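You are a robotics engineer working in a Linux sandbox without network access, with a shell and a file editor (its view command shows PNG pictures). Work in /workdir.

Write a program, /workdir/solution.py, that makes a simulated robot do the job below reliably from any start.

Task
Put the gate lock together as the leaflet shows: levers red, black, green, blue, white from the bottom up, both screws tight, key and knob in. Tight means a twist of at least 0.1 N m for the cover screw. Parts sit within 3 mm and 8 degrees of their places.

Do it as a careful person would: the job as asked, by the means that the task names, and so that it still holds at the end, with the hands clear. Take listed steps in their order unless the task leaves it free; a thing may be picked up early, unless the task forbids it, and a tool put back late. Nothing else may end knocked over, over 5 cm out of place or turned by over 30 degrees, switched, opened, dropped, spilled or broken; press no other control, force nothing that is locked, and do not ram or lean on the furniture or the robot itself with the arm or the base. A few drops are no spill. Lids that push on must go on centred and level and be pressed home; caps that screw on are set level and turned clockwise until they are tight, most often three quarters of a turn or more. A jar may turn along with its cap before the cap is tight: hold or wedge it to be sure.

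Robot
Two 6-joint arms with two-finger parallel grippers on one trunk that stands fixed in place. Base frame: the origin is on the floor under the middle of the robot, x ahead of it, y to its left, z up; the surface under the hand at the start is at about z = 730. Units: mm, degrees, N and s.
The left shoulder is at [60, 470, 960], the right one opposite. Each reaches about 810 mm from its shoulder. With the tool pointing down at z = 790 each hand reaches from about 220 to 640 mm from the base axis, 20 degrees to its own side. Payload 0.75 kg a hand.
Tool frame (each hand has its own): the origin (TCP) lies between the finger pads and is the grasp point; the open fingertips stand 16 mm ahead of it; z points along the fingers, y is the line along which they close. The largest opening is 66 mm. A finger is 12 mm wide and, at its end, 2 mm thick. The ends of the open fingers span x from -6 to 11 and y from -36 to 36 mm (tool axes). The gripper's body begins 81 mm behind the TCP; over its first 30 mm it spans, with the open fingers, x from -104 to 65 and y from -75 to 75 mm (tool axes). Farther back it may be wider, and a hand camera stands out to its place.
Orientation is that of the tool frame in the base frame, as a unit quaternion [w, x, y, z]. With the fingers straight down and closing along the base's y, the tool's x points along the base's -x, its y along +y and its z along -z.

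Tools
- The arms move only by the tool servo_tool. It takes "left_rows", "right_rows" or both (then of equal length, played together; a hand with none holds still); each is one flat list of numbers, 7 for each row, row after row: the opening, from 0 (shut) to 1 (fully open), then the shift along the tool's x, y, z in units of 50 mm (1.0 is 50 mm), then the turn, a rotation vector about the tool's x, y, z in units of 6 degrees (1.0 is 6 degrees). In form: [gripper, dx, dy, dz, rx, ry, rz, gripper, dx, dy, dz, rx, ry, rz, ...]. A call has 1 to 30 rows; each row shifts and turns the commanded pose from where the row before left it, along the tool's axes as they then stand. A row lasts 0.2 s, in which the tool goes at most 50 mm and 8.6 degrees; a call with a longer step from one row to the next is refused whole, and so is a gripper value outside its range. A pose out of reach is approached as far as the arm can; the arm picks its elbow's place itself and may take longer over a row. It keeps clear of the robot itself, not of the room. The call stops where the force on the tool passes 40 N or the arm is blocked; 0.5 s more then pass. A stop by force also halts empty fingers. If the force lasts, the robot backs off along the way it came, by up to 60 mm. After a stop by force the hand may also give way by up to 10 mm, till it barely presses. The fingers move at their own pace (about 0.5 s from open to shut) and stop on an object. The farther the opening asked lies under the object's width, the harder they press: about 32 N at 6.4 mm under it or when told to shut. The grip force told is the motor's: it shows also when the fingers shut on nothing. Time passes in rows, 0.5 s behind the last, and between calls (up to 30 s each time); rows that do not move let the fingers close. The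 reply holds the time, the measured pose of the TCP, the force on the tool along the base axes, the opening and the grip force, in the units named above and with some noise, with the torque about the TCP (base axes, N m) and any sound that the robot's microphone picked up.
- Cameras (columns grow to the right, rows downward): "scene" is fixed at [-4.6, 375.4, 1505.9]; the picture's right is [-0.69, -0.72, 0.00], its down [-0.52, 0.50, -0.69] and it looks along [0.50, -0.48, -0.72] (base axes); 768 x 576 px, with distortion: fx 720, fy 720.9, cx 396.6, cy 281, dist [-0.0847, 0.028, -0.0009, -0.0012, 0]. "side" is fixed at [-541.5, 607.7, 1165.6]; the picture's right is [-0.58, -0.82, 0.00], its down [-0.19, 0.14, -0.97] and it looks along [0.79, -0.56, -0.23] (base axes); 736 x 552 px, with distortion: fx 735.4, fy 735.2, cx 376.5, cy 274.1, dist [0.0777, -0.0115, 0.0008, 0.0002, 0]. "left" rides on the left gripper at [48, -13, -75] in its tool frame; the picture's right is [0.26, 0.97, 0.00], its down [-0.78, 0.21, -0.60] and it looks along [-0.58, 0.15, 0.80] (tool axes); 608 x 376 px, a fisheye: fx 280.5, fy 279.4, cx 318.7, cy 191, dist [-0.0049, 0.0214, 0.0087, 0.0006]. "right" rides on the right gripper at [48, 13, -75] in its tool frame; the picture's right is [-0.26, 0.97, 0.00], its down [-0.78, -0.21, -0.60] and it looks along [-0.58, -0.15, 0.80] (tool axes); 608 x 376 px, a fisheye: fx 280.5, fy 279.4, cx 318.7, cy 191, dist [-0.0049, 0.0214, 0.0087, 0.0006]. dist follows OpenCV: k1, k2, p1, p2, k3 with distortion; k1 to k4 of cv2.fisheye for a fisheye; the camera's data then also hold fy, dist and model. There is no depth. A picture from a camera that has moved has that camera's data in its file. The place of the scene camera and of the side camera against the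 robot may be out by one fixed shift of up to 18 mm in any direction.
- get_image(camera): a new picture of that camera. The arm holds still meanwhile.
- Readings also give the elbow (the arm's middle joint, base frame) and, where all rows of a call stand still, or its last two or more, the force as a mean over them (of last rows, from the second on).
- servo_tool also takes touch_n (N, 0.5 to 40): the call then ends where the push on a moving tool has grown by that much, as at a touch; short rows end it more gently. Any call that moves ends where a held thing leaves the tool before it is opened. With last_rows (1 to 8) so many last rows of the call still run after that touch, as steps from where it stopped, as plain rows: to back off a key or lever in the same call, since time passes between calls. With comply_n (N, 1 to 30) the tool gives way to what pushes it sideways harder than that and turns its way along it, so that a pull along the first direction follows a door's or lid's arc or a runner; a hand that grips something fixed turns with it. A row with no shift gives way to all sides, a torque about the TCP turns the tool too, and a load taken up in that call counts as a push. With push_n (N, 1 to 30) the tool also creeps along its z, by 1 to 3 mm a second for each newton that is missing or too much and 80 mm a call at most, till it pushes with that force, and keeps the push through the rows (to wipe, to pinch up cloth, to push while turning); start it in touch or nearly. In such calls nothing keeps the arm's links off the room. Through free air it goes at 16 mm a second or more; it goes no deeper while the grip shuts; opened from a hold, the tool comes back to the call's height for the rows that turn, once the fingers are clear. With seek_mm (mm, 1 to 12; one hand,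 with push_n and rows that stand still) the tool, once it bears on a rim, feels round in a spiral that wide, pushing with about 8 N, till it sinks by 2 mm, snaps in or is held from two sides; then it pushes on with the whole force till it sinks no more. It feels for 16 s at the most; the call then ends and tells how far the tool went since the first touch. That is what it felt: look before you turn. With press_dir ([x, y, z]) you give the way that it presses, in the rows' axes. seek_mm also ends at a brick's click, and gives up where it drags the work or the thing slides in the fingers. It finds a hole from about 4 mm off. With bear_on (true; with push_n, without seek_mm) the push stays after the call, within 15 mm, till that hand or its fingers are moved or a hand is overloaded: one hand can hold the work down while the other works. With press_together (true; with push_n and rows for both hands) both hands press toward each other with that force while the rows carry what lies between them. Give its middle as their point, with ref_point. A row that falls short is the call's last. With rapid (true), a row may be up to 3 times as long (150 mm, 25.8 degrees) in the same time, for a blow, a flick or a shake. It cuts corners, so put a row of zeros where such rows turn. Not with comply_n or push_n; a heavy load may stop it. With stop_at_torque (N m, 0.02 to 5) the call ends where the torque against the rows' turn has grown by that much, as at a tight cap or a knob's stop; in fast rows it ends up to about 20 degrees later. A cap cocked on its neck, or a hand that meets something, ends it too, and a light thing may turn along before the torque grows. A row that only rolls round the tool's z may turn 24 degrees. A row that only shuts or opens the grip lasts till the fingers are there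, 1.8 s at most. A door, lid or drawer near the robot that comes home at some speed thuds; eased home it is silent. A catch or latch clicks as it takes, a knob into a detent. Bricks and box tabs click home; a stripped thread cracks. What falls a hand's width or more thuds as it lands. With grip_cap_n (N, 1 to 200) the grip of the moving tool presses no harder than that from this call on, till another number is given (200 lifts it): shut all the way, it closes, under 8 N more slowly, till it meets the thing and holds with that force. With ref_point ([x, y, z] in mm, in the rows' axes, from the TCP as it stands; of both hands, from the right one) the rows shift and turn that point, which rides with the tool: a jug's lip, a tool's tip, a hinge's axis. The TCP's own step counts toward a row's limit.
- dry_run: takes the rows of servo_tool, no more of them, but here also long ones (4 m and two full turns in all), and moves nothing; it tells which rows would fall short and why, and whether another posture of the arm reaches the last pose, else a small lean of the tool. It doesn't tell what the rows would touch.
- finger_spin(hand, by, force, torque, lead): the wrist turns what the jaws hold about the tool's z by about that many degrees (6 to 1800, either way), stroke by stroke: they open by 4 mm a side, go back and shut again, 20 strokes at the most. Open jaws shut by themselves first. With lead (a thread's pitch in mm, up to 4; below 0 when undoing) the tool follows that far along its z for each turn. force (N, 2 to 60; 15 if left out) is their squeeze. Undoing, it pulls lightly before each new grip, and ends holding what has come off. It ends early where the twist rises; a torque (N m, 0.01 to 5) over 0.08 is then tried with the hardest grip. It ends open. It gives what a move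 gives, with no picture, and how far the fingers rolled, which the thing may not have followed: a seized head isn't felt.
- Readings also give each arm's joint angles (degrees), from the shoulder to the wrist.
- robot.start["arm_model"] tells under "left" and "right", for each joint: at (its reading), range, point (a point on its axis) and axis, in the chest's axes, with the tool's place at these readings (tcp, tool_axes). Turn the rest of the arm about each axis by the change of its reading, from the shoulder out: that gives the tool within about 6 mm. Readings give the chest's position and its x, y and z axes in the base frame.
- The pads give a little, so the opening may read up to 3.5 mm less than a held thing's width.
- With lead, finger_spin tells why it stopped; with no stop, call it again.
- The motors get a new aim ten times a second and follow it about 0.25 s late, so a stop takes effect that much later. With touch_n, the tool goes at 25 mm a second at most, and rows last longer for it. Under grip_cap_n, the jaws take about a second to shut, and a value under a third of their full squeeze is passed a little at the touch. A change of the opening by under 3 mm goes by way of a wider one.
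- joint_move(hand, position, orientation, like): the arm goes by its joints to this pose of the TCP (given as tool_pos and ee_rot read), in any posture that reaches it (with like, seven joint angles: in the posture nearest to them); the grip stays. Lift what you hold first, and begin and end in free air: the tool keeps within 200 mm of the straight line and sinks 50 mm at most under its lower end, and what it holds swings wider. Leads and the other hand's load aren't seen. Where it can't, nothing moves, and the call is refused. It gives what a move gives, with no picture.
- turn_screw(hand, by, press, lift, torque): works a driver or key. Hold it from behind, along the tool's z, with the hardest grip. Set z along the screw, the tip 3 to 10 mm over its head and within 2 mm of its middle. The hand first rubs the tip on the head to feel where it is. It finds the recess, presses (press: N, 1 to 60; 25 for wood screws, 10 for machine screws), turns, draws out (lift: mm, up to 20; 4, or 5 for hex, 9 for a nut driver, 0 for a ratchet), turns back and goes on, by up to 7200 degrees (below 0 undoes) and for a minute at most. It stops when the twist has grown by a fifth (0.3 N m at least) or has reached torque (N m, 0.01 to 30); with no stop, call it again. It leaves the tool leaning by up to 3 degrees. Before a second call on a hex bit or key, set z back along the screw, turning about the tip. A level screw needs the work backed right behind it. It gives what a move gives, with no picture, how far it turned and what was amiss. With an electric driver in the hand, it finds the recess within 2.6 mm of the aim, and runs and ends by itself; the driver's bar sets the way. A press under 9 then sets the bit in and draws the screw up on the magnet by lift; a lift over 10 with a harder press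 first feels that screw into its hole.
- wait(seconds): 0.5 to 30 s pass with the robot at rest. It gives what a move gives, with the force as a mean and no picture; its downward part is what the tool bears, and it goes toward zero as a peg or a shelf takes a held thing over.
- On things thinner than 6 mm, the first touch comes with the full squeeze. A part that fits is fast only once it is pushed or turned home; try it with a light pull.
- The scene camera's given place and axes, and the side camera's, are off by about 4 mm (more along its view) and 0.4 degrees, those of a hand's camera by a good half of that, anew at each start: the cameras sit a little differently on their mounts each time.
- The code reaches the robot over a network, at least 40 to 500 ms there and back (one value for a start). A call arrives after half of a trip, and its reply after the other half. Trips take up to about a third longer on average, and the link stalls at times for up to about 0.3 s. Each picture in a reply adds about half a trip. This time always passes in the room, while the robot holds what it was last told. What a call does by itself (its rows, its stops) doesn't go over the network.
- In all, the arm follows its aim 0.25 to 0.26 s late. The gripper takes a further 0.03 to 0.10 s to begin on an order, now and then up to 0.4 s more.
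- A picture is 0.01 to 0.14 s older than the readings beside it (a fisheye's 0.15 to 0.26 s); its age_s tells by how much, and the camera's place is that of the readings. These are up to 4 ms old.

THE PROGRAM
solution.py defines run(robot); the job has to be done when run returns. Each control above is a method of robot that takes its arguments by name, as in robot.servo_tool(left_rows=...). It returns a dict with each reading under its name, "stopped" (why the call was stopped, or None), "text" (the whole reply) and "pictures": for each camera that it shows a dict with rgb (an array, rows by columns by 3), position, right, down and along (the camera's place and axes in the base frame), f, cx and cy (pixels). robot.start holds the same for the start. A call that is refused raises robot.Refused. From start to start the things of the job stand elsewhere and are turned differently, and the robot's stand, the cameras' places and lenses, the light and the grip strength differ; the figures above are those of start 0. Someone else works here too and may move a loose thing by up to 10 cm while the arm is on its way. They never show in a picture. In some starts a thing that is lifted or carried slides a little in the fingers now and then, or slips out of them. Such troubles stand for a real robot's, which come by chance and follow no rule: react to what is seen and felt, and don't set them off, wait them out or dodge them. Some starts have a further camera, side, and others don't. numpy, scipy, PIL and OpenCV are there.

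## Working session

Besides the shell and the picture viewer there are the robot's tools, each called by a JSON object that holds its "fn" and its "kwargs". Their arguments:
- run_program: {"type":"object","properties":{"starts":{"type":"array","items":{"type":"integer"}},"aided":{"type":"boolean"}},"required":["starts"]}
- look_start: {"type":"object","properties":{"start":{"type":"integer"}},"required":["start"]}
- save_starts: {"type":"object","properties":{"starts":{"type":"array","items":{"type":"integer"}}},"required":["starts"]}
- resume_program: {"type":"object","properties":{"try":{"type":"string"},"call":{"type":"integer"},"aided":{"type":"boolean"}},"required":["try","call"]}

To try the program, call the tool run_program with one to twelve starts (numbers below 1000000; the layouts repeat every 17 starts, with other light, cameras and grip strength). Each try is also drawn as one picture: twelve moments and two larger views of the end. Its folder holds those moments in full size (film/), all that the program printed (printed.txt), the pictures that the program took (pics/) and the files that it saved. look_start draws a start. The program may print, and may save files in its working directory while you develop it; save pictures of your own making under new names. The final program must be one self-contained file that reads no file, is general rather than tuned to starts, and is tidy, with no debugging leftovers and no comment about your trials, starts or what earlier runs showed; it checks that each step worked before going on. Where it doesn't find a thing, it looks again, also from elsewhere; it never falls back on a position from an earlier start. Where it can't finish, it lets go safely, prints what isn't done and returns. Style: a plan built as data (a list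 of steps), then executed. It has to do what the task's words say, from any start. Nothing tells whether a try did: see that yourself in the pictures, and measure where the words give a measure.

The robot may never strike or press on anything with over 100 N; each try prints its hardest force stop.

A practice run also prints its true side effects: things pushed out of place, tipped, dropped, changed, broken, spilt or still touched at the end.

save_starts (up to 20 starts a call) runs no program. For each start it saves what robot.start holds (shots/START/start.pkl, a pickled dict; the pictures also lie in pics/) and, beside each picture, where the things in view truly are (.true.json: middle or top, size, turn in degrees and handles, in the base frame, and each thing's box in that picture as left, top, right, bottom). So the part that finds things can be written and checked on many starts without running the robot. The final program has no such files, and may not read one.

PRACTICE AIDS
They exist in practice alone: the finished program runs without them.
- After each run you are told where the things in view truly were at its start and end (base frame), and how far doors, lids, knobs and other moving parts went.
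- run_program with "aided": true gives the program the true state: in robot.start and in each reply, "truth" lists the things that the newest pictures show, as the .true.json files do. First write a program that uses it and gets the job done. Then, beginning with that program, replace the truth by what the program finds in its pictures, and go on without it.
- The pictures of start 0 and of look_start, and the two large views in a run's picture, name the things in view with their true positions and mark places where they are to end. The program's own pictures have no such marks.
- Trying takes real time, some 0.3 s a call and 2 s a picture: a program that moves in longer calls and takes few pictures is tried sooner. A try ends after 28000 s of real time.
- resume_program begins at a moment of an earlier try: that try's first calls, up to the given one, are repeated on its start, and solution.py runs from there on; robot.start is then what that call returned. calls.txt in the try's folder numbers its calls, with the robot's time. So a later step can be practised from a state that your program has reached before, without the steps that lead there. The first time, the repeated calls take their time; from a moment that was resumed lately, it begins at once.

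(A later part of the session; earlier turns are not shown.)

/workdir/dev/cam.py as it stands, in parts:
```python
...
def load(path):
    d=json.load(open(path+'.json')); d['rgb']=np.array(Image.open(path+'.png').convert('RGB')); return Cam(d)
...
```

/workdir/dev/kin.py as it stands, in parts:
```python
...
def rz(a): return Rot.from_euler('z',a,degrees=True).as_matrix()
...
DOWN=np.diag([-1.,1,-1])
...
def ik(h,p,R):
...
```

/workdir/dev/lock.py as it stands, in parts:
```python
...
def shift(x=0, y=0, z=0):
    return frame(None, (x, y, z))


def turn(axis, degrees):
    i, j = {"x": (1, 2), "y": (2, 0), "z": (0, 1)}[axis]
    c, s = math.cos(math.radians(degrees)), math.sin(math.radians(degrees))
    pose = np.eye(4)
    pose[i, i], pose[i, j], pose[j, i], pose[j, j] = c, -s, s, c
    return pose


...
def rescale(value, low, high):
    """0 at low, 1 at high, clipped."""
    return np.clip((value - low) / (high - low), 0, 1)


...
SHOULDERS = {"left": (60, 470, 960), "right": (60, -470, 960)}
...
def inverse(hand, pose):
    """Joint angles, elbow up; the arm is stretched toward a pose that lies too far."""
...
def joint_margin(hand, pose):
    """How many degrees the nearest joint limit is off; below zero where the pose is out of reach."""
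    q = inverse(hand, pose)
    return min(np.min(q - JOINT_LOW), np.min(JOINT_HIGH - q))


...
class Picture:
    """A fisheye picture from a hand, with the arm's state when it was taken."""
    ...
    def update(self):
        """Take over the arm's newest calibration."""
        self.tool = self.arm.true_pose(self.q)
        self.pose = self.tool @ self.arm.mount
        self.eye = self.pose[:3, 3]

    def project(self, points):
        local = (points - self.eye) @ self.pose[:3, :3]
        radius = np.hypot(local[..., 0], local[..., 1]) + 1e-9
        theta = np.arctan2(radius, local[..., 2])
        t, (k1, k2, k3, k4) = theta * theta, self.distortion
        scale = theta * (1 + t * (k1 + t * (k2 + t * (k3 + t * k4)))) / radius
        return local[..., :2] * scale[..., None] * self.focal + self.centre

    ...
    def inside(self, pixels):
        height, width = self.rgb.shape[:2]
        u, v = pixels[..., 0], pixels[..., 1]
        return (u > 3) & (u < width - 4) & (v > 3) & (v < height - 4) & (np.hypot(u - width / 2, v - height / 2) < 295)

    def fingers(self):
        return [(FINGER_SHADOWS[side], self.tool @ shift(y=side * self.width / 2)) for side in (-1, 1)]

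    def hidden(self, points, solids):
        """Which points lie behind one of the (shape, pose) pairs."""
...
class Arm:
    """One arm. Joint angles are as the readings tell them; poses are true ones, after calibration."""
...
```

```bash
cd /workdir; cat $(ls -d runs/* | tail -1)/printed.txt
```

```text
arrive [-1.1 -0.7 -3.4] [ 0.16 -0.16 -0.16] dq [ 0.03  0.15  0.41 -0.01 -0.33 -0.13] dir [-1.  1.  1.  0. -1.  1.] 3.6 
 step [-0.59 -0.84 -0.2 ] [ 0.08 -0.08  0.32] dq [-0.02 -0.11  0.25 -0.01 -0.02  0.3 ] dir [ 1.  1. -1.  0. -1.  1.] 4.6 
  again [0.11 0.26 0.1 ] [ 0.   -0.   -0.16] dq [ 0.01  0.05 -0.11  0.    0.06 -0.15] dir [ 1.  1. -1.  0. -1. -1.] 5.7 
 step [-0.55  0.76  0.6 ] [ 0.08 -0.08 -0.16] dq [ 0.1   0.06 -0.23 -0.01  0.29 -0.05] dir [-1.  1.  1.  0. -1. -1.] 6.8 
  again [-0.45  0.26 -0.7 ] [0.   0.   0.16] dq [ 0.05  0.02  0.1   0.   -0.12  0.22] dir [-1. -1.  1.  0. -1.  1.] 7.8 
 step [ 1.64 -0.03  2.4 ] [-0.24  0.08  0.16] dq [-0.08 -0.11 -0.28 -0.11  0.16  0.12] dir [-1.  1. -1.  0. -1. -1.] 8.9 
  again [ 0.24 -1.13 -2.2 ] [ 0.08  0.08 -0.16] dq [-0.15  0.07  0.33  0.12 -0.39 -0.36] dir [ 1.  1.  1.  1. -1. -1.] 10.0 
 up [ 0.64 -0.63 -1.5 ] [ 0.08 -0.57 -0.08] dq [ 0.04  0.45 -0.54 -0.39  0.52  0.1 ] dir [ 1. -1. -1. -1.  1.  1.] 11.0 
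 up [-1.26 -1.13 -2.9 ] [ 0.16 -0.32 -0.08] dq [ 0.05  0.12  0.37 -0.14 -0.15  0.02] dir [ 1. -1.  1.  1.  1. -1.] 12.1 
 up [ 0.54  0.17 -2.1 ] [0.16 0.   0.08] dq [-0.07  0.35 -0.22  0.11 -0.01 -0.02] dir [-1. -1. -1.  1.  1. -1.] 13.6 
arrive [ 0.9  0.2 -3. ] [0.11 0.34 0.34] dq [ 0.03  0.71 -0.32 -0.05 -0.02  0.41] dir [-1.  1.  1. -1. -1. -1.] 18.5 
 step [-0.73  0.44  1.  ] [ 0.23  0.34 -0.11] dq [ 0.18 -0.02 -0.22 -0.2   0.62  0.2 ] dir [ 1. -1.  1.  1. -1. -1.] 19.6 
  again [0.17 0.34 1.2 ] [-0.11 -0.   -0.23] dq [-0.02 -0.13 -0.1   0.15  0.21 -0.34] dir [-1. -1.  1.  1. -1. -1.] 20.6 
 step [ 0.84 -0.65  0.3 ] [ 0.11 -0.11 -0.34] dq [-0.06  0.02 -0.1  -0.18 -0.   -0.28] dir [ 1.  1.  1. -1. -1.  1.] 21.7 
  again [ 0.34 -0.75 -1.6 ] [ 0.23  0.23 -0.11] dq [-0.03  0.38 -0.18 -0.24  0.07  0.02] dir [ 1.  1.  1.  1. -1.  1.] 22.8 
 step [ 1.09 -1.74  1.2 ] [ 0.11 -0.11  0.23] dq [-0.24 -0.1  -0.15 -0.19  0.16  0.12] dir [ 1.  1.  1.  1. -1.  1.] 23.8 
  again [ 0.89 -1.74  0.9 ] [ 0.11 -0.11  0.23] dq [-0.23 -0.09 -0.09 -0.19  0.09  0.12] dir [ 1.  1.  1.  1. -1. -1.] 24.9 
 up [ 1.79 -0.84  0.5 ] [-0.11 -0.34  0.23] dq [-0.22 -0.02 -0.1   0.06 -0.24 -0.03] dir [ 1. -1. -1.  1.  1. -1.] 26.0 
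 up [ 1.69 -1.14  1.4 ] [-0.11 -0.57  0.34] dq [-0.24 -0.27  0.07 -0.01 -0.38  0.11] dir [ 1. -1. -1. -1.  1. -1.] 27.1 
 up [-0.41 -1.64 -0.5 ] [0.11 0.34 0.34] dq [-0.23  0.14 -0.08 -0.05  0.3   0.15] dir [ 1. -1. -1. -1.  1. -1.] 28.3 
arrive [ 1.1 -0.   0.6] [-0.24  0.08  0.16] dq [-0.13  0.33 -0.73  0.13  0.63 -0.01] dir [ 1.  1.  1.  1. -1. -1.] 33.3 
 step [ 1.17 -1.17 -1.5 ] [-0.24  0.08  0.16] dq [-0.22  0.26 -0.2   0.13  0.16 -0.1 ] dir [ 1. -1.  1. -1. -1.  1.] 34.4 
  again [ 0.37 -2.27 -3.8 ] [-0.32  0.16  0.16] dq [-0.24  0.2   0.39  0.14 -0.25 -0.12] dir [ 1. -1.  1. -1. -1.  1.] 35.4 
 step [ 1.24 -1.07  1.4 ] [ 0.08 -0.24  0.16] dq [-0.21 -0.29  0.27  0.1  -0.22 -0.08] dir [ 1.  1. -1. -1. -1.  1.] 36.5 
  again [-0.66 -0.77  0.6 ] [ 0.    0.16 -0.  ] dq [ 0.04 -0.18  0.23 -0.11  0.08  0.07] dir [ 1.  1. -1. -1.  1.  1.] 37.6 
 step [-1.74 -0.99 -1.4 ] [-0.24  0.4  -0.08] dq [ 0.1   0.04  0.2  -0.09  0.22  0.05] dir [-1.  1.  1.  1. -1. -1.] 38.6 
  again [-0.54  0.61 -2.  ] [ 0.16 -0.   -0.08] dq [ 0.13  0.09  0.23 -0.13 -0.43  0.09] dir [-1.  1. -1.  1. -1. -1.] 39.7 
 up [-1.74 -0.39 -3.5 ] [-0.16  0.49 -0.08] dq [ 0.18  0.31  0.12 -0.21  0.05  0.16] dir [-1. -1. -1.  1.  1. -1.] 40.9 
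 up [-2.04 -0.39 -5.2 ] [-0.32  0.65 -0.08] dq [ 0.2   0.57 -0.03 -0.19  0.17  0.18] dir [-1. -1. -1.  1.  1. -1.] 42.0 
 up [-1.34  0.31 -4.2 ] [-0.32  0.65 -0.08] dq [ 0.19  0.7  -0.48 -0.18  0.48  0.16] dir [-1. -1. -1.  1.  1. -1.] 43.4 
[[ 0.04  0.    0.12]
 [ 0.73 -1.07  0.19]
 [ 0.43 -1.23 -0.34]
 [-0.01 -0.3   0.07]
 [ 0.17 -0.27  0.35]
 [ 0.07 -0.   -0.05]]
arrive [-1.4  1.1 -1.9] [0.08 0.08 0.  ] dq [-0.03 -0.13  0.63 -0.   -0.38 -0.03] dir [ 1.  1.  1. -1. -1.  1.] 51.5 
 step [-0.34  2.21 -2.2 ] [0.57 0.41 0.  ] dq [ 0.19  0.29 -0.08 -0.13  0.48  0.24] dir [-1.  1.  1. -1. -1. -1.] 52.6 
  again [-0.74  0.41 -2.1 ] [-0.16  0.49  0.  ] dq [-0.2   0.17  0.12  0.49 -0.05 -0.38] dir [-1. -1.  1.  1. -1. -1.] 53.7 
 step [-0.25 -0.13 -1.3 ] [0.16 0.16 0.08] dq [-0.03  0.25 -0.19 -0.    0.17  0.05] dir [ 1.  1.  1. -1. -1.  1.] 54.8 
  again [ 0.55 -0.73 -1.3 ] [-0.    0.    0.16] dq [-0.01  0.29 -0.26  0.   -0.02  0.15] dir [ 1. -1.  1. -1. -1. -1.] 55.8 
 step [ 3.26 -2.85  4.  ] [-0.73 -0.73  0.  ] dq [ 0.03 -0.19 -0.47  0.01 -0.37  0.03] dir [ 1.  1.  1. -1. -1.  1.] 56.9 
  again [ 1.66  0.35 -0.5 ] [0.08 0.08 0.16] dq [ 0.16  0.3  -0.46 -0.    0.27  0.32] dir [ 1.  1.  1. -1.  1.  1.] 58.0 
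 up [ 2.16 -0.55  2.4 ] [-0.4  -0.4   0.08] dq [ 0.13 -0.21 -0.1   0.01 -0.26  0.21] dir [-1. -1.  1. -1.  1. -1.] 59.1 
 up [ 1.46 -0.15  1.4 ] [-0.   -0.    0.16] dq [ 0.1   0.11 -0.5   0.    0.38  0.27] dir [-1. -1. -1. -1.  1. -1.] 60.1 
 up [ 0.66  0.65 -1.8 ] [0.   0.   0.16] dq [ 0.1   0.13  0.13  0.   -0.26  0.27] dir [-1. -1. -1. -1.  1. -1.] 61.4 
arrive [ 1.6 -3.9  6.1] [ 0.46 -0.11  0.11] dq [-0.02  0.31 -1.79 -0.15  1.02  0.13] dir [-1.  1.  1. -1. -1. -1.] 66.4 
 step [ 2.92 -2.22  3.3 ] [ 0.69 -0.34 -0.34] dq [ 0.16 -0.02 -0.61 -0.06 -0.14 -0.17] dir [-1.  1.  1.  1. -1. -1.] 67.7 
  again [ 0.92 -0.42 -0.4 ] [ 0.23 -0.11 -0.23] dq [ 0.07  0.01  0.06 -0.02 -0.32 -0.16] dir [-1.  1.  1.  1.  1.  1.] 68.8 
 step [-0.63  1.02 -0.5 ] [-0.34  0.34 -0.  ] dq [ 0.04  0.15 -0.18 -0.12  0.51  0.07] dir [-1.  1.  1.  1. -1.  1.] 69.9 
  again [-0.63 -0.38 -1.1 ] [ 0.    0.   -0.11] dq [-0.08  0.08  0.07 -0.   -0.15 -0.19] dir [-1. -1.  1.  1. -1. -1.] 71.0 
 step [-1.66  0.99 -0.7 ] [-0.  0.  0.] dq [-0.09 -0.37  0.85 -0.   -0.48 -0.09] dir [ 1.  1.  1.  1. -1.  1.] 72.0 
  again [-0.66 -0.71  4.1 ] [ 0.11 -0.11  0.  ] dq [-0.11 -0.36 -0.13  0.04  0.33 -0.12] dir [ 1.  1. -1.  1.  1.  1.] 73.1 
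 up [-0.36 -0.81  1.5 ] [0.11 0.   0.11] dq [-0.05 -0.06 -0.18 -0.06  0.14  0.08] dir [ 1.  1. -1.  1.  1.  1.] 74.2 
 up [-0.06 -0.71  0.4 ] [ 0.23 -0.11  0.11] dq [-0.04 -0.1   0.12 -0.02 -0.27  0.08] dir [ 1. -1. -1.  1.  1. -1.] 75.3 
 up [-0.66  0.19 -2.  ] [-0.    0.    0.11] dq [-0.05 -0.02  0.42 -0.   -0.41  0.07] dir [ 1. -1. -1.  1.  1. -1.] 76.5 
[[ 0.06  0.   -0.08]
 [ 0.75 -1.02 -0.15]
 [ 0.21 -1.08 -0.59]
 [ 0.02 -0.3   0.03]
 [ 0.11 -0.28  0.6 ]
 [ 0.   -0.   -0.04]]
```

```bash
cd /workdir/runs; ls 008_start2 007_start2; for r in 006_start2 007_start2 008_start2; do echo == $r; head -c 5000 $r/printed.txt; done
```

```text
007_start2:
calls.txt
film
film.png
log.pkl
pics
printed.txt
solution.py

008_start2:
calls.txt
film
film.png
log.pkl
pics
printed.txt
solution.py
== 006_start2
[-1.1  0.4 -1.4] 1.6
[-2.  -3.  -8.2] 4.5
Traceback (most recent call last):
  File "solution.py", line 30, in run
    path([1.5,-2.7,2.2,-1.8,1.5,-1.3,1.1,-.9,.7,-.5,.2],'dither'); path([1,1],'+2')
    ~~~~^^^^^^^^^^^^^^^^^^^^^^^^^^^^^^^^^^^^^^^^^^^^^^^^^^^^^^^^^
  File "solution.py", line 17, in path
    rec(robot.servo_tool(**kw),tag)
        ~~~~~~~~~~~~~~~~^^^^^^
Refused: row 2 steps farther than a row can; nothing moved
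== 007_start2
[-1.1  0.3 -1.8] 1.5
[-2.4 -3.3 -8.2] 4.5
== 008_start2
```

```bash
cd /workdir/runs; cat 007_start2/solution.py; cat 008_start2/solution.py; cat ../dev/showlog.py; python3 ../dev/showlog.py 007_start2 2>&1 | head -120
```

```text
import sys,time; sys.path.insert(0,'/workdir/dev')
from ex import *
H=('left','right')
def run(robot):
    log=[]; C={}
    def rec(r,tag):
        log.append(dict(tag=tag,t=r['time'],**{h:dict(cmd=C[h].copy(),q=ik(h,*pose(r,h))[0],j=np.array(r[h+'_joint angles']),f=r[h+'_force'],tq=r[h+'_wrist_torque']) for h in H if h in C}))
    def jm(h,p,R):
        r=robot.joint_move(hand=h,position=list(map(float,p)),orientation=quat(R)); C[h]=ik(h,np.array(p,float),R)[0]; print((pose(r,h)[0]-p).round(1),r['time']); return r
    def path(ds,tag):
        kw={}
        for h in H:
            rw=[]
            for d in ds:
                j=C[h]+d*np.array([1,1,0,-1 if h=='left' else 1,1,1,1]); rw+=rows(*fk(h,C[h]),*fk(h,j),1,1e9,1e9); C[h]=j
            kw[h+'_rows']=rw
        rec(robot.servo_tool(**kw),tag); pickle.dump(log,open('log.pkl','wb'))
    jm('left',[430,200,900],rz(-30)@DOWN); rec(jm('right',[450,-110,900],rz(30+120)@DOWN),'jm')
    for rep in range(2):
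        for n in (2,8):
            path([3/n]*n,f'+3/{n}'); path([-3/n]*n,f'-3/{n}')
    path([1.5]*2,'+3/2'); path([0]*3,'0')
    for k in range(8): path([.1],'+.1')
    for k in range(3): path([.3],'+.3')
    for k in range(2): path([.6],'+.6')
    for k in range(14): path([-.2],'-.2')
    for a in (0.3,0.5,0.7,0.3): path([-a,a],f'pulse-{a}')
    for k in range(3): path([-.4,.3],'pulse-.4+.3')
    for k in range(2):
        path([1.2,-2.1,1.7,-1.5,1.3,-1.1,.9,-.7,.5,-.2],'dither'); path([1,1],'+2')
    pickle.dump(log,open('log.pkl','wb'))
import sys,time; sys.path.insert(0,'/workdir/dev')
from ex import *
H=('left','right')
def run(robot):
    log=[]; C={}
    def rec(r,tag):
        log.append(dict(tag=tag,t=r['time'],**{h:dict(cmd=C[h].copy(),p=pose(r,h),q=ik(h,*pose(r,h))[0],j=np.array(r[h+'_joint angles']),f=r[h+'_force'],tq=r[h+'_wrist_torque']) for h in H if h in C}))
        pickle.dump(log,open('log.pkl','wb'))
    def jm(h,p,R):
        r=robot.joint_move(hand=h,position=list(map(float,p)),orientation=quat(R)); C[h]=np.array(p,float); return r
    Rs={'left':rz(0)@DOWN,'right':rz(150)@DOWN}
    def path(ds,tag,hs=H,**kw):
        for h in hs:
            rw=[]
            for d in ds:
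                rw+=[1.,*map(float,Rs[h].T@np.array(d)/50),0,0,0]; C[h]=C[h]+d
            kw[h+'_rows']=rw
        rec(robot.servo_tool(**kw),tag)
    jm('left',[430,200,900],Rs['left']); rec(jm('right',[450,-110,900],Rs['right']),'jm')
    for k in range(5): path([(0,0,0)],'0')
    for k in range(7): path([(0,0,0.01*(-1)**k)],'tiny')
    for k in range(3): path([(0,0,0.01),(0,0,-.01)]*6,'tiny12')
    for k in range(4): path([(0,0,40)],'up'); path([(0,0,-10)]*4,'down4')
    for k in range(3): path([(0,0,40)],'up'); path([(0,0,-10)]*3+[(0,0,-1)]*10,'downslow')
    for k in range(3): path([(0,0,40)],'up'); path([(0,0,-10)]*4,'touch',touch_n=20)
    for k in range(3): path([(0,0,40)],'up'); path([(0,0,-10)]*4,'comply',hs=['right'],comply_n=30); C['left']=C['left']
import sys,pickle,numpy as np
from PIL import Image, ImageDraw
L=pickle.load(open(sys.argv[1]+'/log.pkl','rb'))
idx=[i for i,l in enumerate(L) if l['tag']==sys.argv[2]]
print(idx)
if len(sys.argv)>3: idx=[idx[int(k)] for k in sys.argv[3].split(',')]
cols=3 if len(idx)>4 else 2
sc=1 if len(idx)>4 else 1.6
w,h=int(608*sc),int(376*sc)
M=Image.new('RGB',(w*cols,h*((len(idx)+cols-1)//cols)))
for n,i in enumerate(idx):
    im=Image.fromarray(L[i]['pic']['rgb']).resize((w,h),Image.LANCZOS); ImageDraw.Draw(im).text((3,3),str(i),fill=(255,255,0)); M.paste(im,((n%cols)*w,(n//cols)*h))
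M.save('/workdir/m1.png')
Traceback (most recent call last):
  File "/workdir/runs/../dev/showlog.py", line 4, in <module>
    idx=[i for i,l in enumerate(L) if l['tag']==sys.argv[2]]
                                                ~~~~~~~~^^^
IndexError: list index out of range
```

```bash
cd /workdir/runs; python3 - <<'E'
import pickle,numpy as np,sys
sys.path.insert(0,'/workdir/dev')
from kin import *
np.set_printoptions(precision=2,suppress=True,linewidth=220,sign=' ')
L=pickle.load(open('008_start2/log.pkl','rb')); Rs={'left':rz(0)@DOWN,'right':rz(150)@DOWN}
ix=[0,1,3,4,5,6]
f=lambda a:' '.join('%5.2f'%x for x in a)
for l in L:
    if l['tag']=='up': continue
    print('%8s %5.1f'%(l['tag'],l['t']),*[f(l[h]['p'][0]-l[h]['cmd'])+' | '+f((ik(h,l[h]['cmd'],Rs[h])[0]-l[h]['q'])[ix])+' ||' for h in('left','right')],l['right']['f'])
L=pickle.load(open('007_start2/log.pkl','rb'))
for l in L:
    print('%12s'%l['tag'],*[f((l[h]['cmd']-l[h]['q'])[ix])+' ||' for h in('right',)],f((l['right']['q']-L[0]['right']['q'])[ix]),l['right']['f'],l['right']['tq'])
E
```

```text
      jm   4.4 -1.30  1.10 -3.10 |  0.02 -0.17 -0.35 -0.02  0.11 -0.08 || -2.10 -3.30 -8.00 |  0.08 -0.46 -0.74  0.07  0.02 -0.09 || [-3.1, -2.9, 0.3]
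       0   5.5 -1.40  1.10 -3.30 | -0.02 -0.22 -0.33  0.08  0.06 -0.17 || -2.00 -3.20 -8.00 |  0.08 -0.49 -0.68  0.07 -0.01 -0.09 || [-2.5, -2.3, -0.1]
       0   6.6 -1.50  1.20 -3.60 | -0.02 -0.21 -0.39  0.08  0.12 -0.17 || -2.00 -3.10 -8.00 |  0.07 -0.51 -0.65  0.07 -0.02 -0.10 || [-2.3, -2.3, 0.0]
       0   7.6 -1.50  1.30 -3.60 | -0.01 -0.20 -0.41  0.08  0.13 -0.16 || -1.90 -3.00 -7.90 |  0.07 -0.53 -0.58  0.07 -0.06 -0.10 || [-2.0, -2.7, -0.5]
       0   8.7 -1.60  1.40 -3.80 | -0.01 -0.19 -0.47  0.08  0.18 -0.15 || -1.80 -2.90 -7.90 |  0.07 -0.57 -0.52  0.07 -0.09 -0.10 || [-2.5, -3.1, -0.2]
       0   9.8 -1.60  1.40 -4.00 | -0.01 -0.21 -0.49  0.08  0.21 -0.15 || -1.80 -2.80 -8.00 |  0.07 -0.59 -0.50  0.07 -0.09 -0.08 || [-1.8, -1.1, 0.3]
    tiny  10.8 -1.70  1.50 -4.11 | -0.01 -0.19 -0.54  0.08  0.24 -0.15 || -1.70 -2.40 -7.91 |  0.04 -0.67 -0.35  0.07 -0.17 -0.10 || [-1.8, -2.2, -0.9]
    tiny  11.9 -1.80  1.60 -4.50 | -0.00 -0.19 -0.61  0.08  0.32 -0.15 || -1.70 -2.40 -7.90 |  0.04 -0.66 -0.35  0.07 -0.17 -0.10 || [-1.4, -1.4, 0.3]
    tiny  13.0 -1.80  1.60 -4.71 | -0.04 -0.25 -0.56  0.18  0.26 -0.23 || -1.70 -2.30 -7.91 |  0.03 -0.68 -0.32  0.07 -0.18 -0.11 || [-1.4, -1.4, 1.3]
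    tiny  14.1 -1.90  1.60 -4.80 | -0.02 -0.30 -0.50  0.11  0.16 -0.18 || -1.60 -2.30 -8.00 |  0.04 -0.70 -0.30  0.07 -0.18 -0.10 || [-1.5, -1.6, 0.4]
    tiny  15.1 -1.90  1.70 -4.91 | -0.01 -0.30 -0.52  0.11  0.18 -0.17 || -1.60 -2.20 -8.01 |  0.03 -0.72 -0.27  0.07 -0.19 -0.11 || [-1.0, -1.9, -0.1]
    tiny  16.2 -2.00  1.60 -5.10 | -0.03 -0.31 -0.55  0.11  0.21 -0.18 || -1.60 -2.20 -8.00 |  0.03 -0.72 -0.27  0.07 -0.19 -0.11 || [-1.4, -1.6, 0.5]
    tiny  17.2 -2.00  1.60 -5.21 | -0.03 -0.31 -0.56  0.11  0.23 -0.18 || -1.60 -2.10 -8.11 |  0.02 -0.74 -0.25  0.07 -0.19 -0.12 || [-1.7, -1.6, 0.2]
  tiny12  20.5 -2.20  1.70 -5.51 | -0.03 -0.30 -0.65  0.11  0.30 -0.19 || -1.50 -2.00 -8.31 |  0.02 -0.78 -0.21  0.07 -0.18 -0.12 || [-1.5, -0.2, 0.0]
  tiny12  23.7 -2.30  1.50 -5.81 | -0.06 -0.33 -0.66  0.11  0.35 -0.22 || -1.50 -1.90 -8.41 | -0.02 -0.75 -0.28  0.16 -0.08 -0.18 || [-1.0, -0.6, 0.2]
  tiny12  27.0 -2.40  1.50 -6.11 | -0.04 -0.39 -0.62  0.03  0.28 -0.17 || -1.40 -2.00 -8.81 | -0.00 -0.78 -0.32  0.16 -0.02 -0.17 || [-1.6, -1.6, 0.1]
   down4  29.7 -0.60  0.50 -2.31 | -0.03 -0.32  0.06  0.08 -0.21 -0.06 || -1.40 -1.80 -7.21 | -0.02 -0.73 -0.09  0.17 -0.29 -0.07 || [0.9, 0.8, 0.4]
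   down4  32.6 -1.00  0.60 -2.71 | -0.05 -0.28 -0.09  0.08 -0.11 -0.19 || -0.90 -1.30 -5.11 |  0.02 -0.64  0.15  0.04 -0.44 -0.00 || [0.9, 0.3, 1.1]
   down4  35.4 -2.40  1.30 -1.91 | -0.04  0.09 -0.54 -0.02  0.04 -0.15 || -0.30 -1.30 -4.31 |  0.05 -0.57  0.19  0.08 -0.38  0.02 || [-0.3, -0.1, 0.7]
   down4  38.1 -0.90  0.90 -1.91 |  0.03 -0.17 -0.12 -0.02 -0.13  0.04 || -1.30 -2.20 -6.11 |  0.02 -0.63 -0.06  0.17 -0.43 -0.03 || [0.5, 0.7, 1.4]
downslow  42.6 -0.60  1.20 -1.91 |  0.08 -0.18 -0.10 -0.02 -0.13  0.09 || -0.30 -1.10 -3.91 |  0.00 -0.54  0.20  0.18 -0.37 -0.05 || [1.0, 0.4, -0.3]
downslow  47.3 -0.50  1.10 -1.61 |  0.05 -0.13 -0.13  0.05 -0.07  0.03 || -1.40 -2.10 -6.51 |  0.03 -0.57 -0.25  0.10 -0.20 -0.01 || [1.3, 0.0, 0.8]
downslow  51.9 -0.10  1.00 -1.71 |  0.10 -0.26  0.07 -0.02 -0.23  0.11 || -1.30 -1.70 -5.91 |  0.00 -0.62 -0.04  0.10 -0.36 -0.04 || [-0.1, 0.7, 1.3]
   touch  55.4 -0.60  1.30 -3.61 |  0.09 -0.29 -0.27 -0.02  0.14  0.10 || -1.00 -1.50 -4.51 |  0.03 -0.56  0.13  0.04 -0.49  0.00 || [0.5, 1.1, 0.5]
   touch  59.0 -1.00  1.60 -2.01 |  0.13 -0.14 -0.18 -0.09 -0.18  0.16 || -0.80 -1.20 -5.31 | -0.03 -0.50 -0.14  0.18 -0.07 -0.08 || [0.9, 0.1, 1.0]
   touch  62.5  0.30  0.50 -2.11 |  0.08 -0.40  0.22 -0.02 -0.24  0.09 || -0.60 -1.10 -4.71 |  0.04 -0.49 -0.03  0.02 -0.14  0.02 || [0.6, -0.1, 1.6]
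  comply  65.2 -3.10  1.70 -19.61 | -0.01 -2.05 -0.66 -0.11  0.23 -0.09 ||  0.50 -0.10 -3.61 | -0.02 -0.83  0.79  0.18 -0.67 -0.07 || [-0.3, 0.0, 0.6]
  comply  68.0 -2.00 -0.20 -21.11 | -0.15 -2.07 -0.89 -0.05  0.58 -0.25 ||  0.80  0.60 -3.71 | -0.05 -1.00  1.08  0.18 -0.79 -0.10 || [1.3, 0.4, 2.0]
  comply  70.7 -0.60 -1.30 -19.41 | -0.12 -1.94 -0.75 -0.14  0.37 -0.23 ||  1.20  0.00 -3.61 |  0.08 -0.94  0.99  0.02 -0.72  0.06 || [-0.2, 0.6, 1.7]
          jm  0.06 -0.41 -0.86  0.07  0.09 -0.33 ||  0.00  0.00  0.00  0.00  0.00  0.00 [-3.2, -3.4, -0.1] [0.02, 0.01, 0.01]
        +3/2 -0.31  0.12 -0.63  0.30  0.55 -0.07 ||  3.37  2.46  2.77  2.76  2.54  2.74 [0.5, -0.2, 0.7] [0.03, -0.04, -0.04]
        -3/2  0.11 -2.14 -0.57 -0.18 -0.65 -0.12 || -0.05  1.73 -0.28  0.25  0.75 -0.21 [1.9, -0.6, -1.3] [-0.02, 0.08, 0.0]
        +3/8  0.17 -0.41  0.15  0.21  0.08  0.04 ||  2.89  3.00  1.99  2.86  3.01  2.63 [-0.8, 0.3, 0.7] [-0.03, -0.02, 0.0]
        -3/8 -0.08 -2.01 -0.90 -0.02 -0.08 -0.34 ||  0.14  1.60  0.04  0.09  0.18  0.01 [1.0, 1.0, -1.5] [0.03, 0.03, 0.0]
        +3/2 -0.02 -0.34  0.18  0.47  0.00  0.16 ||  3.08  2.93  1.97  2.60  3.09  2.51 [0.3, 1.3, 0.5] [0.02, -0.09, -0.02]
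        -3/2 -0.06 -2.23 -0.56 -0.35 -0.54 -0.26 ||  0.12  1.82 -0.30  0.42  0.63 -0.07 [0.1, 0.1, -1.1] [-0.01, 0.07, 0.01]
        +3/8  0.21 -0.50  0.19  0.06 -0.08 -0.01 ||  2.86  3.09  1.95  3.00  3.17  2.68 [0.8, -0.2, 0.6] [0.0, -0.04, 0.02]
        -3/8 -0.09 -2.10 -0.88 -0.17  0.03  0.04 ||  0.15  1.69  0.02  0.24  0.06 -0.37 [0.8, 0.9, -1.8] [-0.04, 0.06, -0.02]
        +3/2 -0.12 -0.09 -0.43  0.44  0.61  0.20 ||  3.18  2.67  2.57  2.62  2.48  2.47 [0.9, -0.1, 0.7] [0.03, -0.02, 0.02]
           0 -0.12 -0.22 -0.37  0.39  0.53  0.09 ||  3.18  2.80  2.51  2.67  2.57  2.58 [0.2, 0.0, -0.1] [0.04, -0.07, 0.02]
         +.1  0.03 -0.51 -0.30  0.06  0.17  0.08 ||  3.13  3.20  2.55  3.11  3.03  2.69 [-2.1, -1.4, 1.0] [0.03, -0.06, 0.0]
         +.1  0.13 -0.42 -0.21  0.16  0.28  0.18 ||  3.13  3.21  2.55  3.11  3.01  2.69 [-0.7, -1.4, 0.2] [0.03, -0.04, 0.0]
         +.1  0.11 -0.36 -0.61  0.25  0.40  0.15 ||  3.25  3.24  3.05  3.11  2.99  2.82 [-1.0, -0.3, 0.2] [0.01, -0.05, 0.0]
         +.1 -0.04 -0.33 -0.58  0.47  0.36 -0.03 ||  3.51  3.32  3.12  2.99  3.13  3.10 [-0.7, -1.1, 1.1] [0.02, -0.02, -0.01]
         +.1  0.06 -0.42 -0.31  0.17  0.26  0.16 ||  3.50  3.51  2.95  3.39  3.33  3.01 [-1.4, -0.5, 0.2] [0.04, -0.05, 0.01]
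         +.1  0.06 -0.30 -0.43  0.30  0.45  0.13 ||  3.60  3.49  3.17  3.36  3.24  3.14 [-0.4, 0.4, 1.1] [-0.01, 0.01, 0.02]
         +.1 -0.08 -0.58 -0.17  0.37  0.04 -0.12 ||  3.84  3.87  3.01  3.39  3.76  3.49 [-1.5, -1.9, -0.1] [0.02, -0.06, 0.01]
         +.1  0.05 -0.53 -0.07  0.39  0.11  0.14 ||  3.81  3.91  3.01  3.47  3.78  3.33 [0.7, 1.3, 0.3] [-0.02, 0.0, 0.01]
         +.3  0.07 -0.63  0.03  0.34 -0.17  0.07 ||  4.09  4.31  3.21  3.83  4.36  3.70 [-2.3, -3.1, 0.7] [0.0, -0.08, 0.01]
         +.3  0.24 -0.71  0.10  0.21 -0.07 -0.16 ||  4.22  4.69  3.45  4.25  4.57  4.23 [-1.6, -1.9, 0.4] [0.04, -0.08, 0.0]
         +.3  0.16 -0.59  0.19  0.19  0.12 -0.04 ||  4.60  4.87  3.65  4.58  4.68  4.41 [-0.9, 0.0, 0.0] [0.07, -0.08, 0.01]
         +.6  0.15 -0.34 -0.05  0.13  0.40  0.08 ||  5.21  5.23  4.50  5.24  4.99  4.89 [0.2, -0.5, 0.8] [0.04, -0.05, 0.03]
         +.6 -0.04 -0.51  0.30  0.15 -0.06  0.05 ||  6.00  5.99  4.74  5.82  6.05  5.52 [-0.1, 0.5, 0.7] [0.05, -0.08, 0.04]
         -.2 -0.23 -0.73  0.04  0.00 -0.28 -0.15 ||  5.99  6.01  4.80  5.76  6.07  5.52 [-1.4, -1.8, 0.8] [0.06, -0.05, 0.0]
         -.2 -0.16 -0.86 -0.29 -0.13 -0.18 -0.19 ||  5.72  5.95  4.93  5.70  5.77  5.36 [0.2, -0.1, 0.0] [-0.06, 0.09, -0.03]
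         -.2 -0.20 -1.04 -0.16 -0.23 -0.32 -0.24 ||  5.56  5.93  4.60  5.59  5.71  5.21 [-2.2, -1.8, 0.0] [0.01, 0.02, -0.02]
         -.2 -0.23 -1.31 -0.08  0.02 -0.28 -0.38 ||  5.40  6.00  4.32  5.14  5.47  5.15 [0.5, -0.8, -0.3] [-0.01, 0.05, -0.06]
         -.2 -0.10 -1.46 -0.03 -0.19 -0.33 -0.34 ||  5.06  5.95  4.07  5.16  5.33  4.91 [-1.2, -1.0, -0.2] [0.05, 0.0, -0.02]
         -.2 -0.30 -1.71  0.06  0.08 -0.58 -0.18 ||  5.06  6.00  3.78  4.69  5.37  4.55 [-1.2, -0.6, -0.7] [0.0, 0.02, -0.01]
         -.2 -0.27 -1.76 -0.28  0.08 -0.08 -0.15 ||  4.84  5.85  3.92  4.48  4.67  4.32 [1.2, 1.6, -1.3] [0.0, 0.07, -0.01]
         -.2 -0.31 -2.07 -0.25  0.06 -0.19 -0.34 ||  4.68  5.96  3.69  4.30  4.58  4.31 [1.6, 2.0, -0.3] [-0.01, 0.04, -0.02]
         -.2 -0.15 -2.08 -0.69 -0.11  0.25 -0.14 ||  4.32  5.77  3.93  4.27  3.94  3.91 [2.8, 2.0, -0.5] [-0.03, 0.05, 0.02]
         -.2 -0.05 -2.22 -0.75 -0.29  0.19 -0.03 ||  4.01  5.71  3.80  4.26  3.80  3.60 [1.8, 1.7, -1.9] [-0.04, 0.08, 0.02]
         -.2 -0.19 -2.37 -0.71 -0.07 -0.07 -0.26 ||  3.95  5.65  3.56  3.83  3.87  3.63 [0.4, 0.5, -2.0] [-0.08, 0.09, -0.03]
         -.2 -0.30 -2.10 -0.77  0.03  0.31 -0.41 ||  3.86  5.19  3.41  3.54  3.29  3.58 [1.4, 1.8, -1.7] [-0.05, 0.08, -0.01]
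         -.2 -0.16 -2.33 -0.49 -0.10 -0.11 -0.31 ||  3.52  5.22  2.93  3.47  3.50  3.28 [1.1, 1.5, -0.6] [-0.05, 0.1, 0.0]
         -.2 -0.30 -2.41 -0.48  0.11 -0.15 -0.52 ||  3.46  5.10  2.72  3.06  3.35  3.29 [0.6, 1.0, -2.5] [-0.04, 0.05, 0.0]
   pulse-0.3  0.10 -1.85 -0.47  0.20  0.44 -0.11 ||  3.06  4.53  2.71  2.97  2.76  2.88 [4.0, 3.0, -1.2] [-0.03, 0.07, 0.01]
   pulse-0.5  0.21 -1.91 -0.44  0.17  0.06 -0.15 ||  2.96  4.60  2.68  3.00  3.14  2.92 [-0.4, -0.4, -0.4] [0.0, -0.08, 0.0]
   pulse-0.7 -0.00 -1.74 -0.09  0.19  0.21  0.02 ||  3.17  4.43  2.33  2.97  2.98  2.75 [2.1, 3.0, -0.3] [-0.01, -0.06, 0.04]
   pulse-0.3 -0.00 -1.71 -0.23  0.19  0.32  0.02 ||  3.17  4.39  2.48  2.97  2.87  2.75 [1.4, 1.2, 0.4] [0.05, -0.03, -0.02]
 pulse-.4+.3 -0.03 -1.93 -0.11  0.16  0.02 -0.02 ||  3.09  4.52  2.25  2.90  3.07  2.69 [1.4, 1.8, -1.3] [0.0, -0.03, 0.01]
 pulse-.4+.3  0.00 -1.84 -0.51  0.06  0.29 -0.09 ||  2.96  4.33  2.56  2.90  2.71  2.66 [1.2, 1.4, -1.6] [0.0, -0.03, 0.0]
 pulse-.4+.3  0.05 -1.87 -0.50  0.09  0.05 -0.08 ||  2.81  4.25  2.45  2.77  2.84  2.55 [1.4, 1.4, -1.4] [0.0, 0.0, 0.0]
      dither -0.04 -1.83 -0.14  0.19 -0.29 -0.10 ||  2.90  4.21  2.09  2.68  3.19  2.57 [-1.2, -0.8, -1.4] [0.07, -0.09, -0.03]
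          +2 -0.01 -0.31 -0.30  0.17  0.24 -0.20 ||  4.87  4.70  4.25  4.70  4.66  4.67 [-1.1, -1.0, -0.3] [0.03, -0.11, 0.0]
      dither  0.03 -0.73 -0.52  0.14 -0.06 -0.16 ||  4.83  5.12  4.46  4.73  4.96  4.63 [-3.1, -3.6, -0.2] [0.06, -0.05, 0.03]
          +2  0.13 -0.36 -0.12  0.17  0.23  0.25 ||  6.73  6.75  6.06  6.69  6.66  6.22 [-0.4, 0.3, 0.2] [0.03, -0.09, -0.01]
```

```bash
cd /workdir/dev; cat > s1.py <<'E'
from lock import *
import pickle,glob,json
np.set_printoptions(precision=2,suppress=True,linewidth=200)
class Rb: pass
rb=Rb(); rb.start=pickle.load(open('../shots/0/start.pkl','rb'))
d=rb.start['pictures']['left']; print({k:v for k,v in d.items() if k!='rgb'}, rb.start['left_ee_rot'],rb.start['left_joint angles'])
for s in range(17):
    st=pickle.load(open(f'../shots/{s}/start.pkl','rb')); print(s,st['left_tool_pos'],st['right_tool_pos'],end=' | ')
A={h:Arm(rb,h) for h in SHOULDERS}
X,Y=np.meshgrid(np.arange(230,731,25),np.arange(-680,401,30)); P=np.c_[X.ravel(),Y.ravel(),np.full(X.size,745)].astype(float)
w=np.where((P[:,1]>-420)&(P[:,1]<340),1,.4)*np.where((P[:,1]<-420)&(P[:,0]>660),.2,1)
C=[];Q=[]
for h in A:
    a=A[h]; pic=Picture(a,rb.start['pictures'][h])
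    for x,y,z,yaw,lean in itertools.product(range(300,561,50),range(-560,400,60),(960,),range(-90,91,30),(-15,0,15)):
        G=shift(x,y,z)@turn('z',yaw)@turn('y',-lean)@DOWN
        if joint_margin(h,G)<6 or (h=='left' and y<-20): continue
        pic.q=inverse(h,G); pic.update(); u=pic.project(P); ok=pic.inside(u)&~pic.hidden(P,pic.fingers())
        r=np.linalg.norm(P-pic.eye,axis=1); cos=(pic.eye[2]-745)/r
        C.append((h,x,y,z,yaw,lean)); Q.append(ok*rescale(r/np.sqrt(cos),620,360))
Q=np.array(Q); print(len(C))
def val(S): return (w*(1-np.exp(-1.5*S))).sum(-1)/w.sum()
rng=np.random.default_rng(0)
for n in (6,7,8):
  best=None
  for rep in range(12):
    S=list(rng.integers(len(C),size=n))
    for it in range(4):
        for k in range(n):
            base=Q[S].sum(0)-Q[S[k]]; S[k]=int(val(base+Q).argmax())
    v=val(Q[S].sum(0))
    if best is None or v>best[0]: best=v,sorted(S)
  print(n,round(best[0],3),[C[k] for k in best[1]],(Q[best[1]].sum(0)[w==1]<.5).mean())
E
python3 s1.py
```

```text
{'position': array([ 374.4,  217.6, 1052.4]), 'right': array([-0.25,  0.97,  0.01]), 'down': array([0.78, 0.2 , 0.59]), 'along': array([ 0.57,  0.16, -0.81]), 'f': 280.5, 'cx': 318.7, 'cy': 191.0, 'fy': 279.4, 'dist': array([-0.  ,  0.02,  0.01,  0.  ]), 'model': 'fisheye', 'age_s': 0.205} [-0.007, 0.001, 1.0, 0.004] [33.5, 16.4, 0.0, 84.0, 0.1, 80.6, 33.3]
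0 [421.2, 230.5, 977.2] [336.2, -105.8, 976.7] | 1 [352.3, 224.9, 1014.9] [344.7, -71.2, 998.8] | 2 [336.1, 108.6, 1040.4] [377.6, -177.0, 1008.4] | 3 [347.7, 59.3, 1037.4] [311.4, -167.1, 1050.3] | 4 [473.3, 358.4, 1013.6] [284.6, -44.2, 1060.3] | 5 [400.0, 226.3, 985.2] [388.2, -151.2, 972.0] | 6 [384.4, 160.9, 983.2] [338.6, -100.5, 1026.0] | 7 [356.1, 216.9, 1005.9] [331.2, -120.9, 993.2] | 8 [321.2, 146.2, 1002.2] [366.6, -199.3, 1034.5] | 9 [336.8, 103.6, 976.7] [359.6, -211.1, 964.7] | 10 [277.0, 81.2, 1050.5] [309.9, -169.5, 1054.2] | 11 [262.4, 121.2, 1067.4] [332.4, -117.0, 1049.4] | 12 [358.2, 214.4, 1011.1] [324.0, -139.1, 990.2] | 13 [307.6, 174.5, 1057.2] [321.3, -144.8, 1036.7] | 14 [276.5, 83.0, 1064.4] [361.8, -207.6, 1009.6] | 15 [364.6, 203.3, 1040.2] [279.8, -68.3, 1060.4] | 16 [341.0, 89.2, 995.1] [312.1, -165.6, 1049.0] | 1731
6 0.834 [('left', 450, 160, 960, 0, -15), ('left', 500, 160, 960, 60, -15), ('right', 300, -560, 960, 90, -15), ('right', 300, -20, 960, 0, -15), ('right', 500, -320, 960, 30, -15), ('right', 500, -260, 960, 60, -15)] 0.02857142857142857
7 0.875 [('left', 300, 100, 960, 0, -15), ('left', 450, 160, 960, 0, -15), ('left', 550, 280, 960, -90, -15), ('right', 300, -560, 960, 90, -15), ('right', 400, -80, 960, 0, -15), ('right', 500, -440, 960, 60, -15), ('right', 500, -260, 960, 60, -15)] 0.02666666666666667
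8 0.905 [('left', 400, 100, 960, 0, -15), ('left', 450, 160, 960, 30, -15), ('left', 550, 220, 960, 30, 0), ('right', 300, -560, 960, 90, -15), ('right', 300, -20, 960, 0, -15), ('right', 500, -440, 960, 60, -15), ('right', 500, -260, 960, 60, -15), ('right', 500, -200, 960, 0, -15)] 0.0038095238095238095
```

```bash
cd /workdir; ls; ls src dev runs; wc -l src/*; cat build.py
```

```text
build.py
dev
m1.png
m2.png
pics
runs
shots
solution.py
src
start0
dev:
__pycache__
bundle.py
cam.py
caseD.pkl
caseT.pkl
ex.py
f1.py
f2.py
kin.py
l1.py
l2.py
l3.py
l4.py
lock.py
models0.py
mont.py
openmask.pkl
rackT.pkl
rect.py
s1.py
shape.py
showidx.py
showlog.py
t1.py
t2.py
t3.py
t4.py
t5.py
t6.py
t7.py
t8.py
x1.py

runs:
002_start0
003_start0
004_start2
005_start2
005_start4
006_start2
007_start2
008_start2
009_start2
010_start2

src:
10_geometry.py
20_shapes.py
25_models.py
30_vision.py
50_arm.py
  129 src/10_geometry.py
  128 src/20_shapes.py
   85 src/25_models.py
  196 src/30_vision.py
  156 src/50_arm.py
  694 total
import sys,glob
src=''.join(open(f).read() for f in sorted(glob.glob('/workdir/src/*.py')))
open('/workdir/dev/lock.py','w').write(src)
extra=open(sys.argv[1]).read() if len(sys.argv)>1 else ''
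if extra: open('/workdir/solution.py','w').write(src+'\n\n'+extra)
elif '--final' in sys.argv: pass
```

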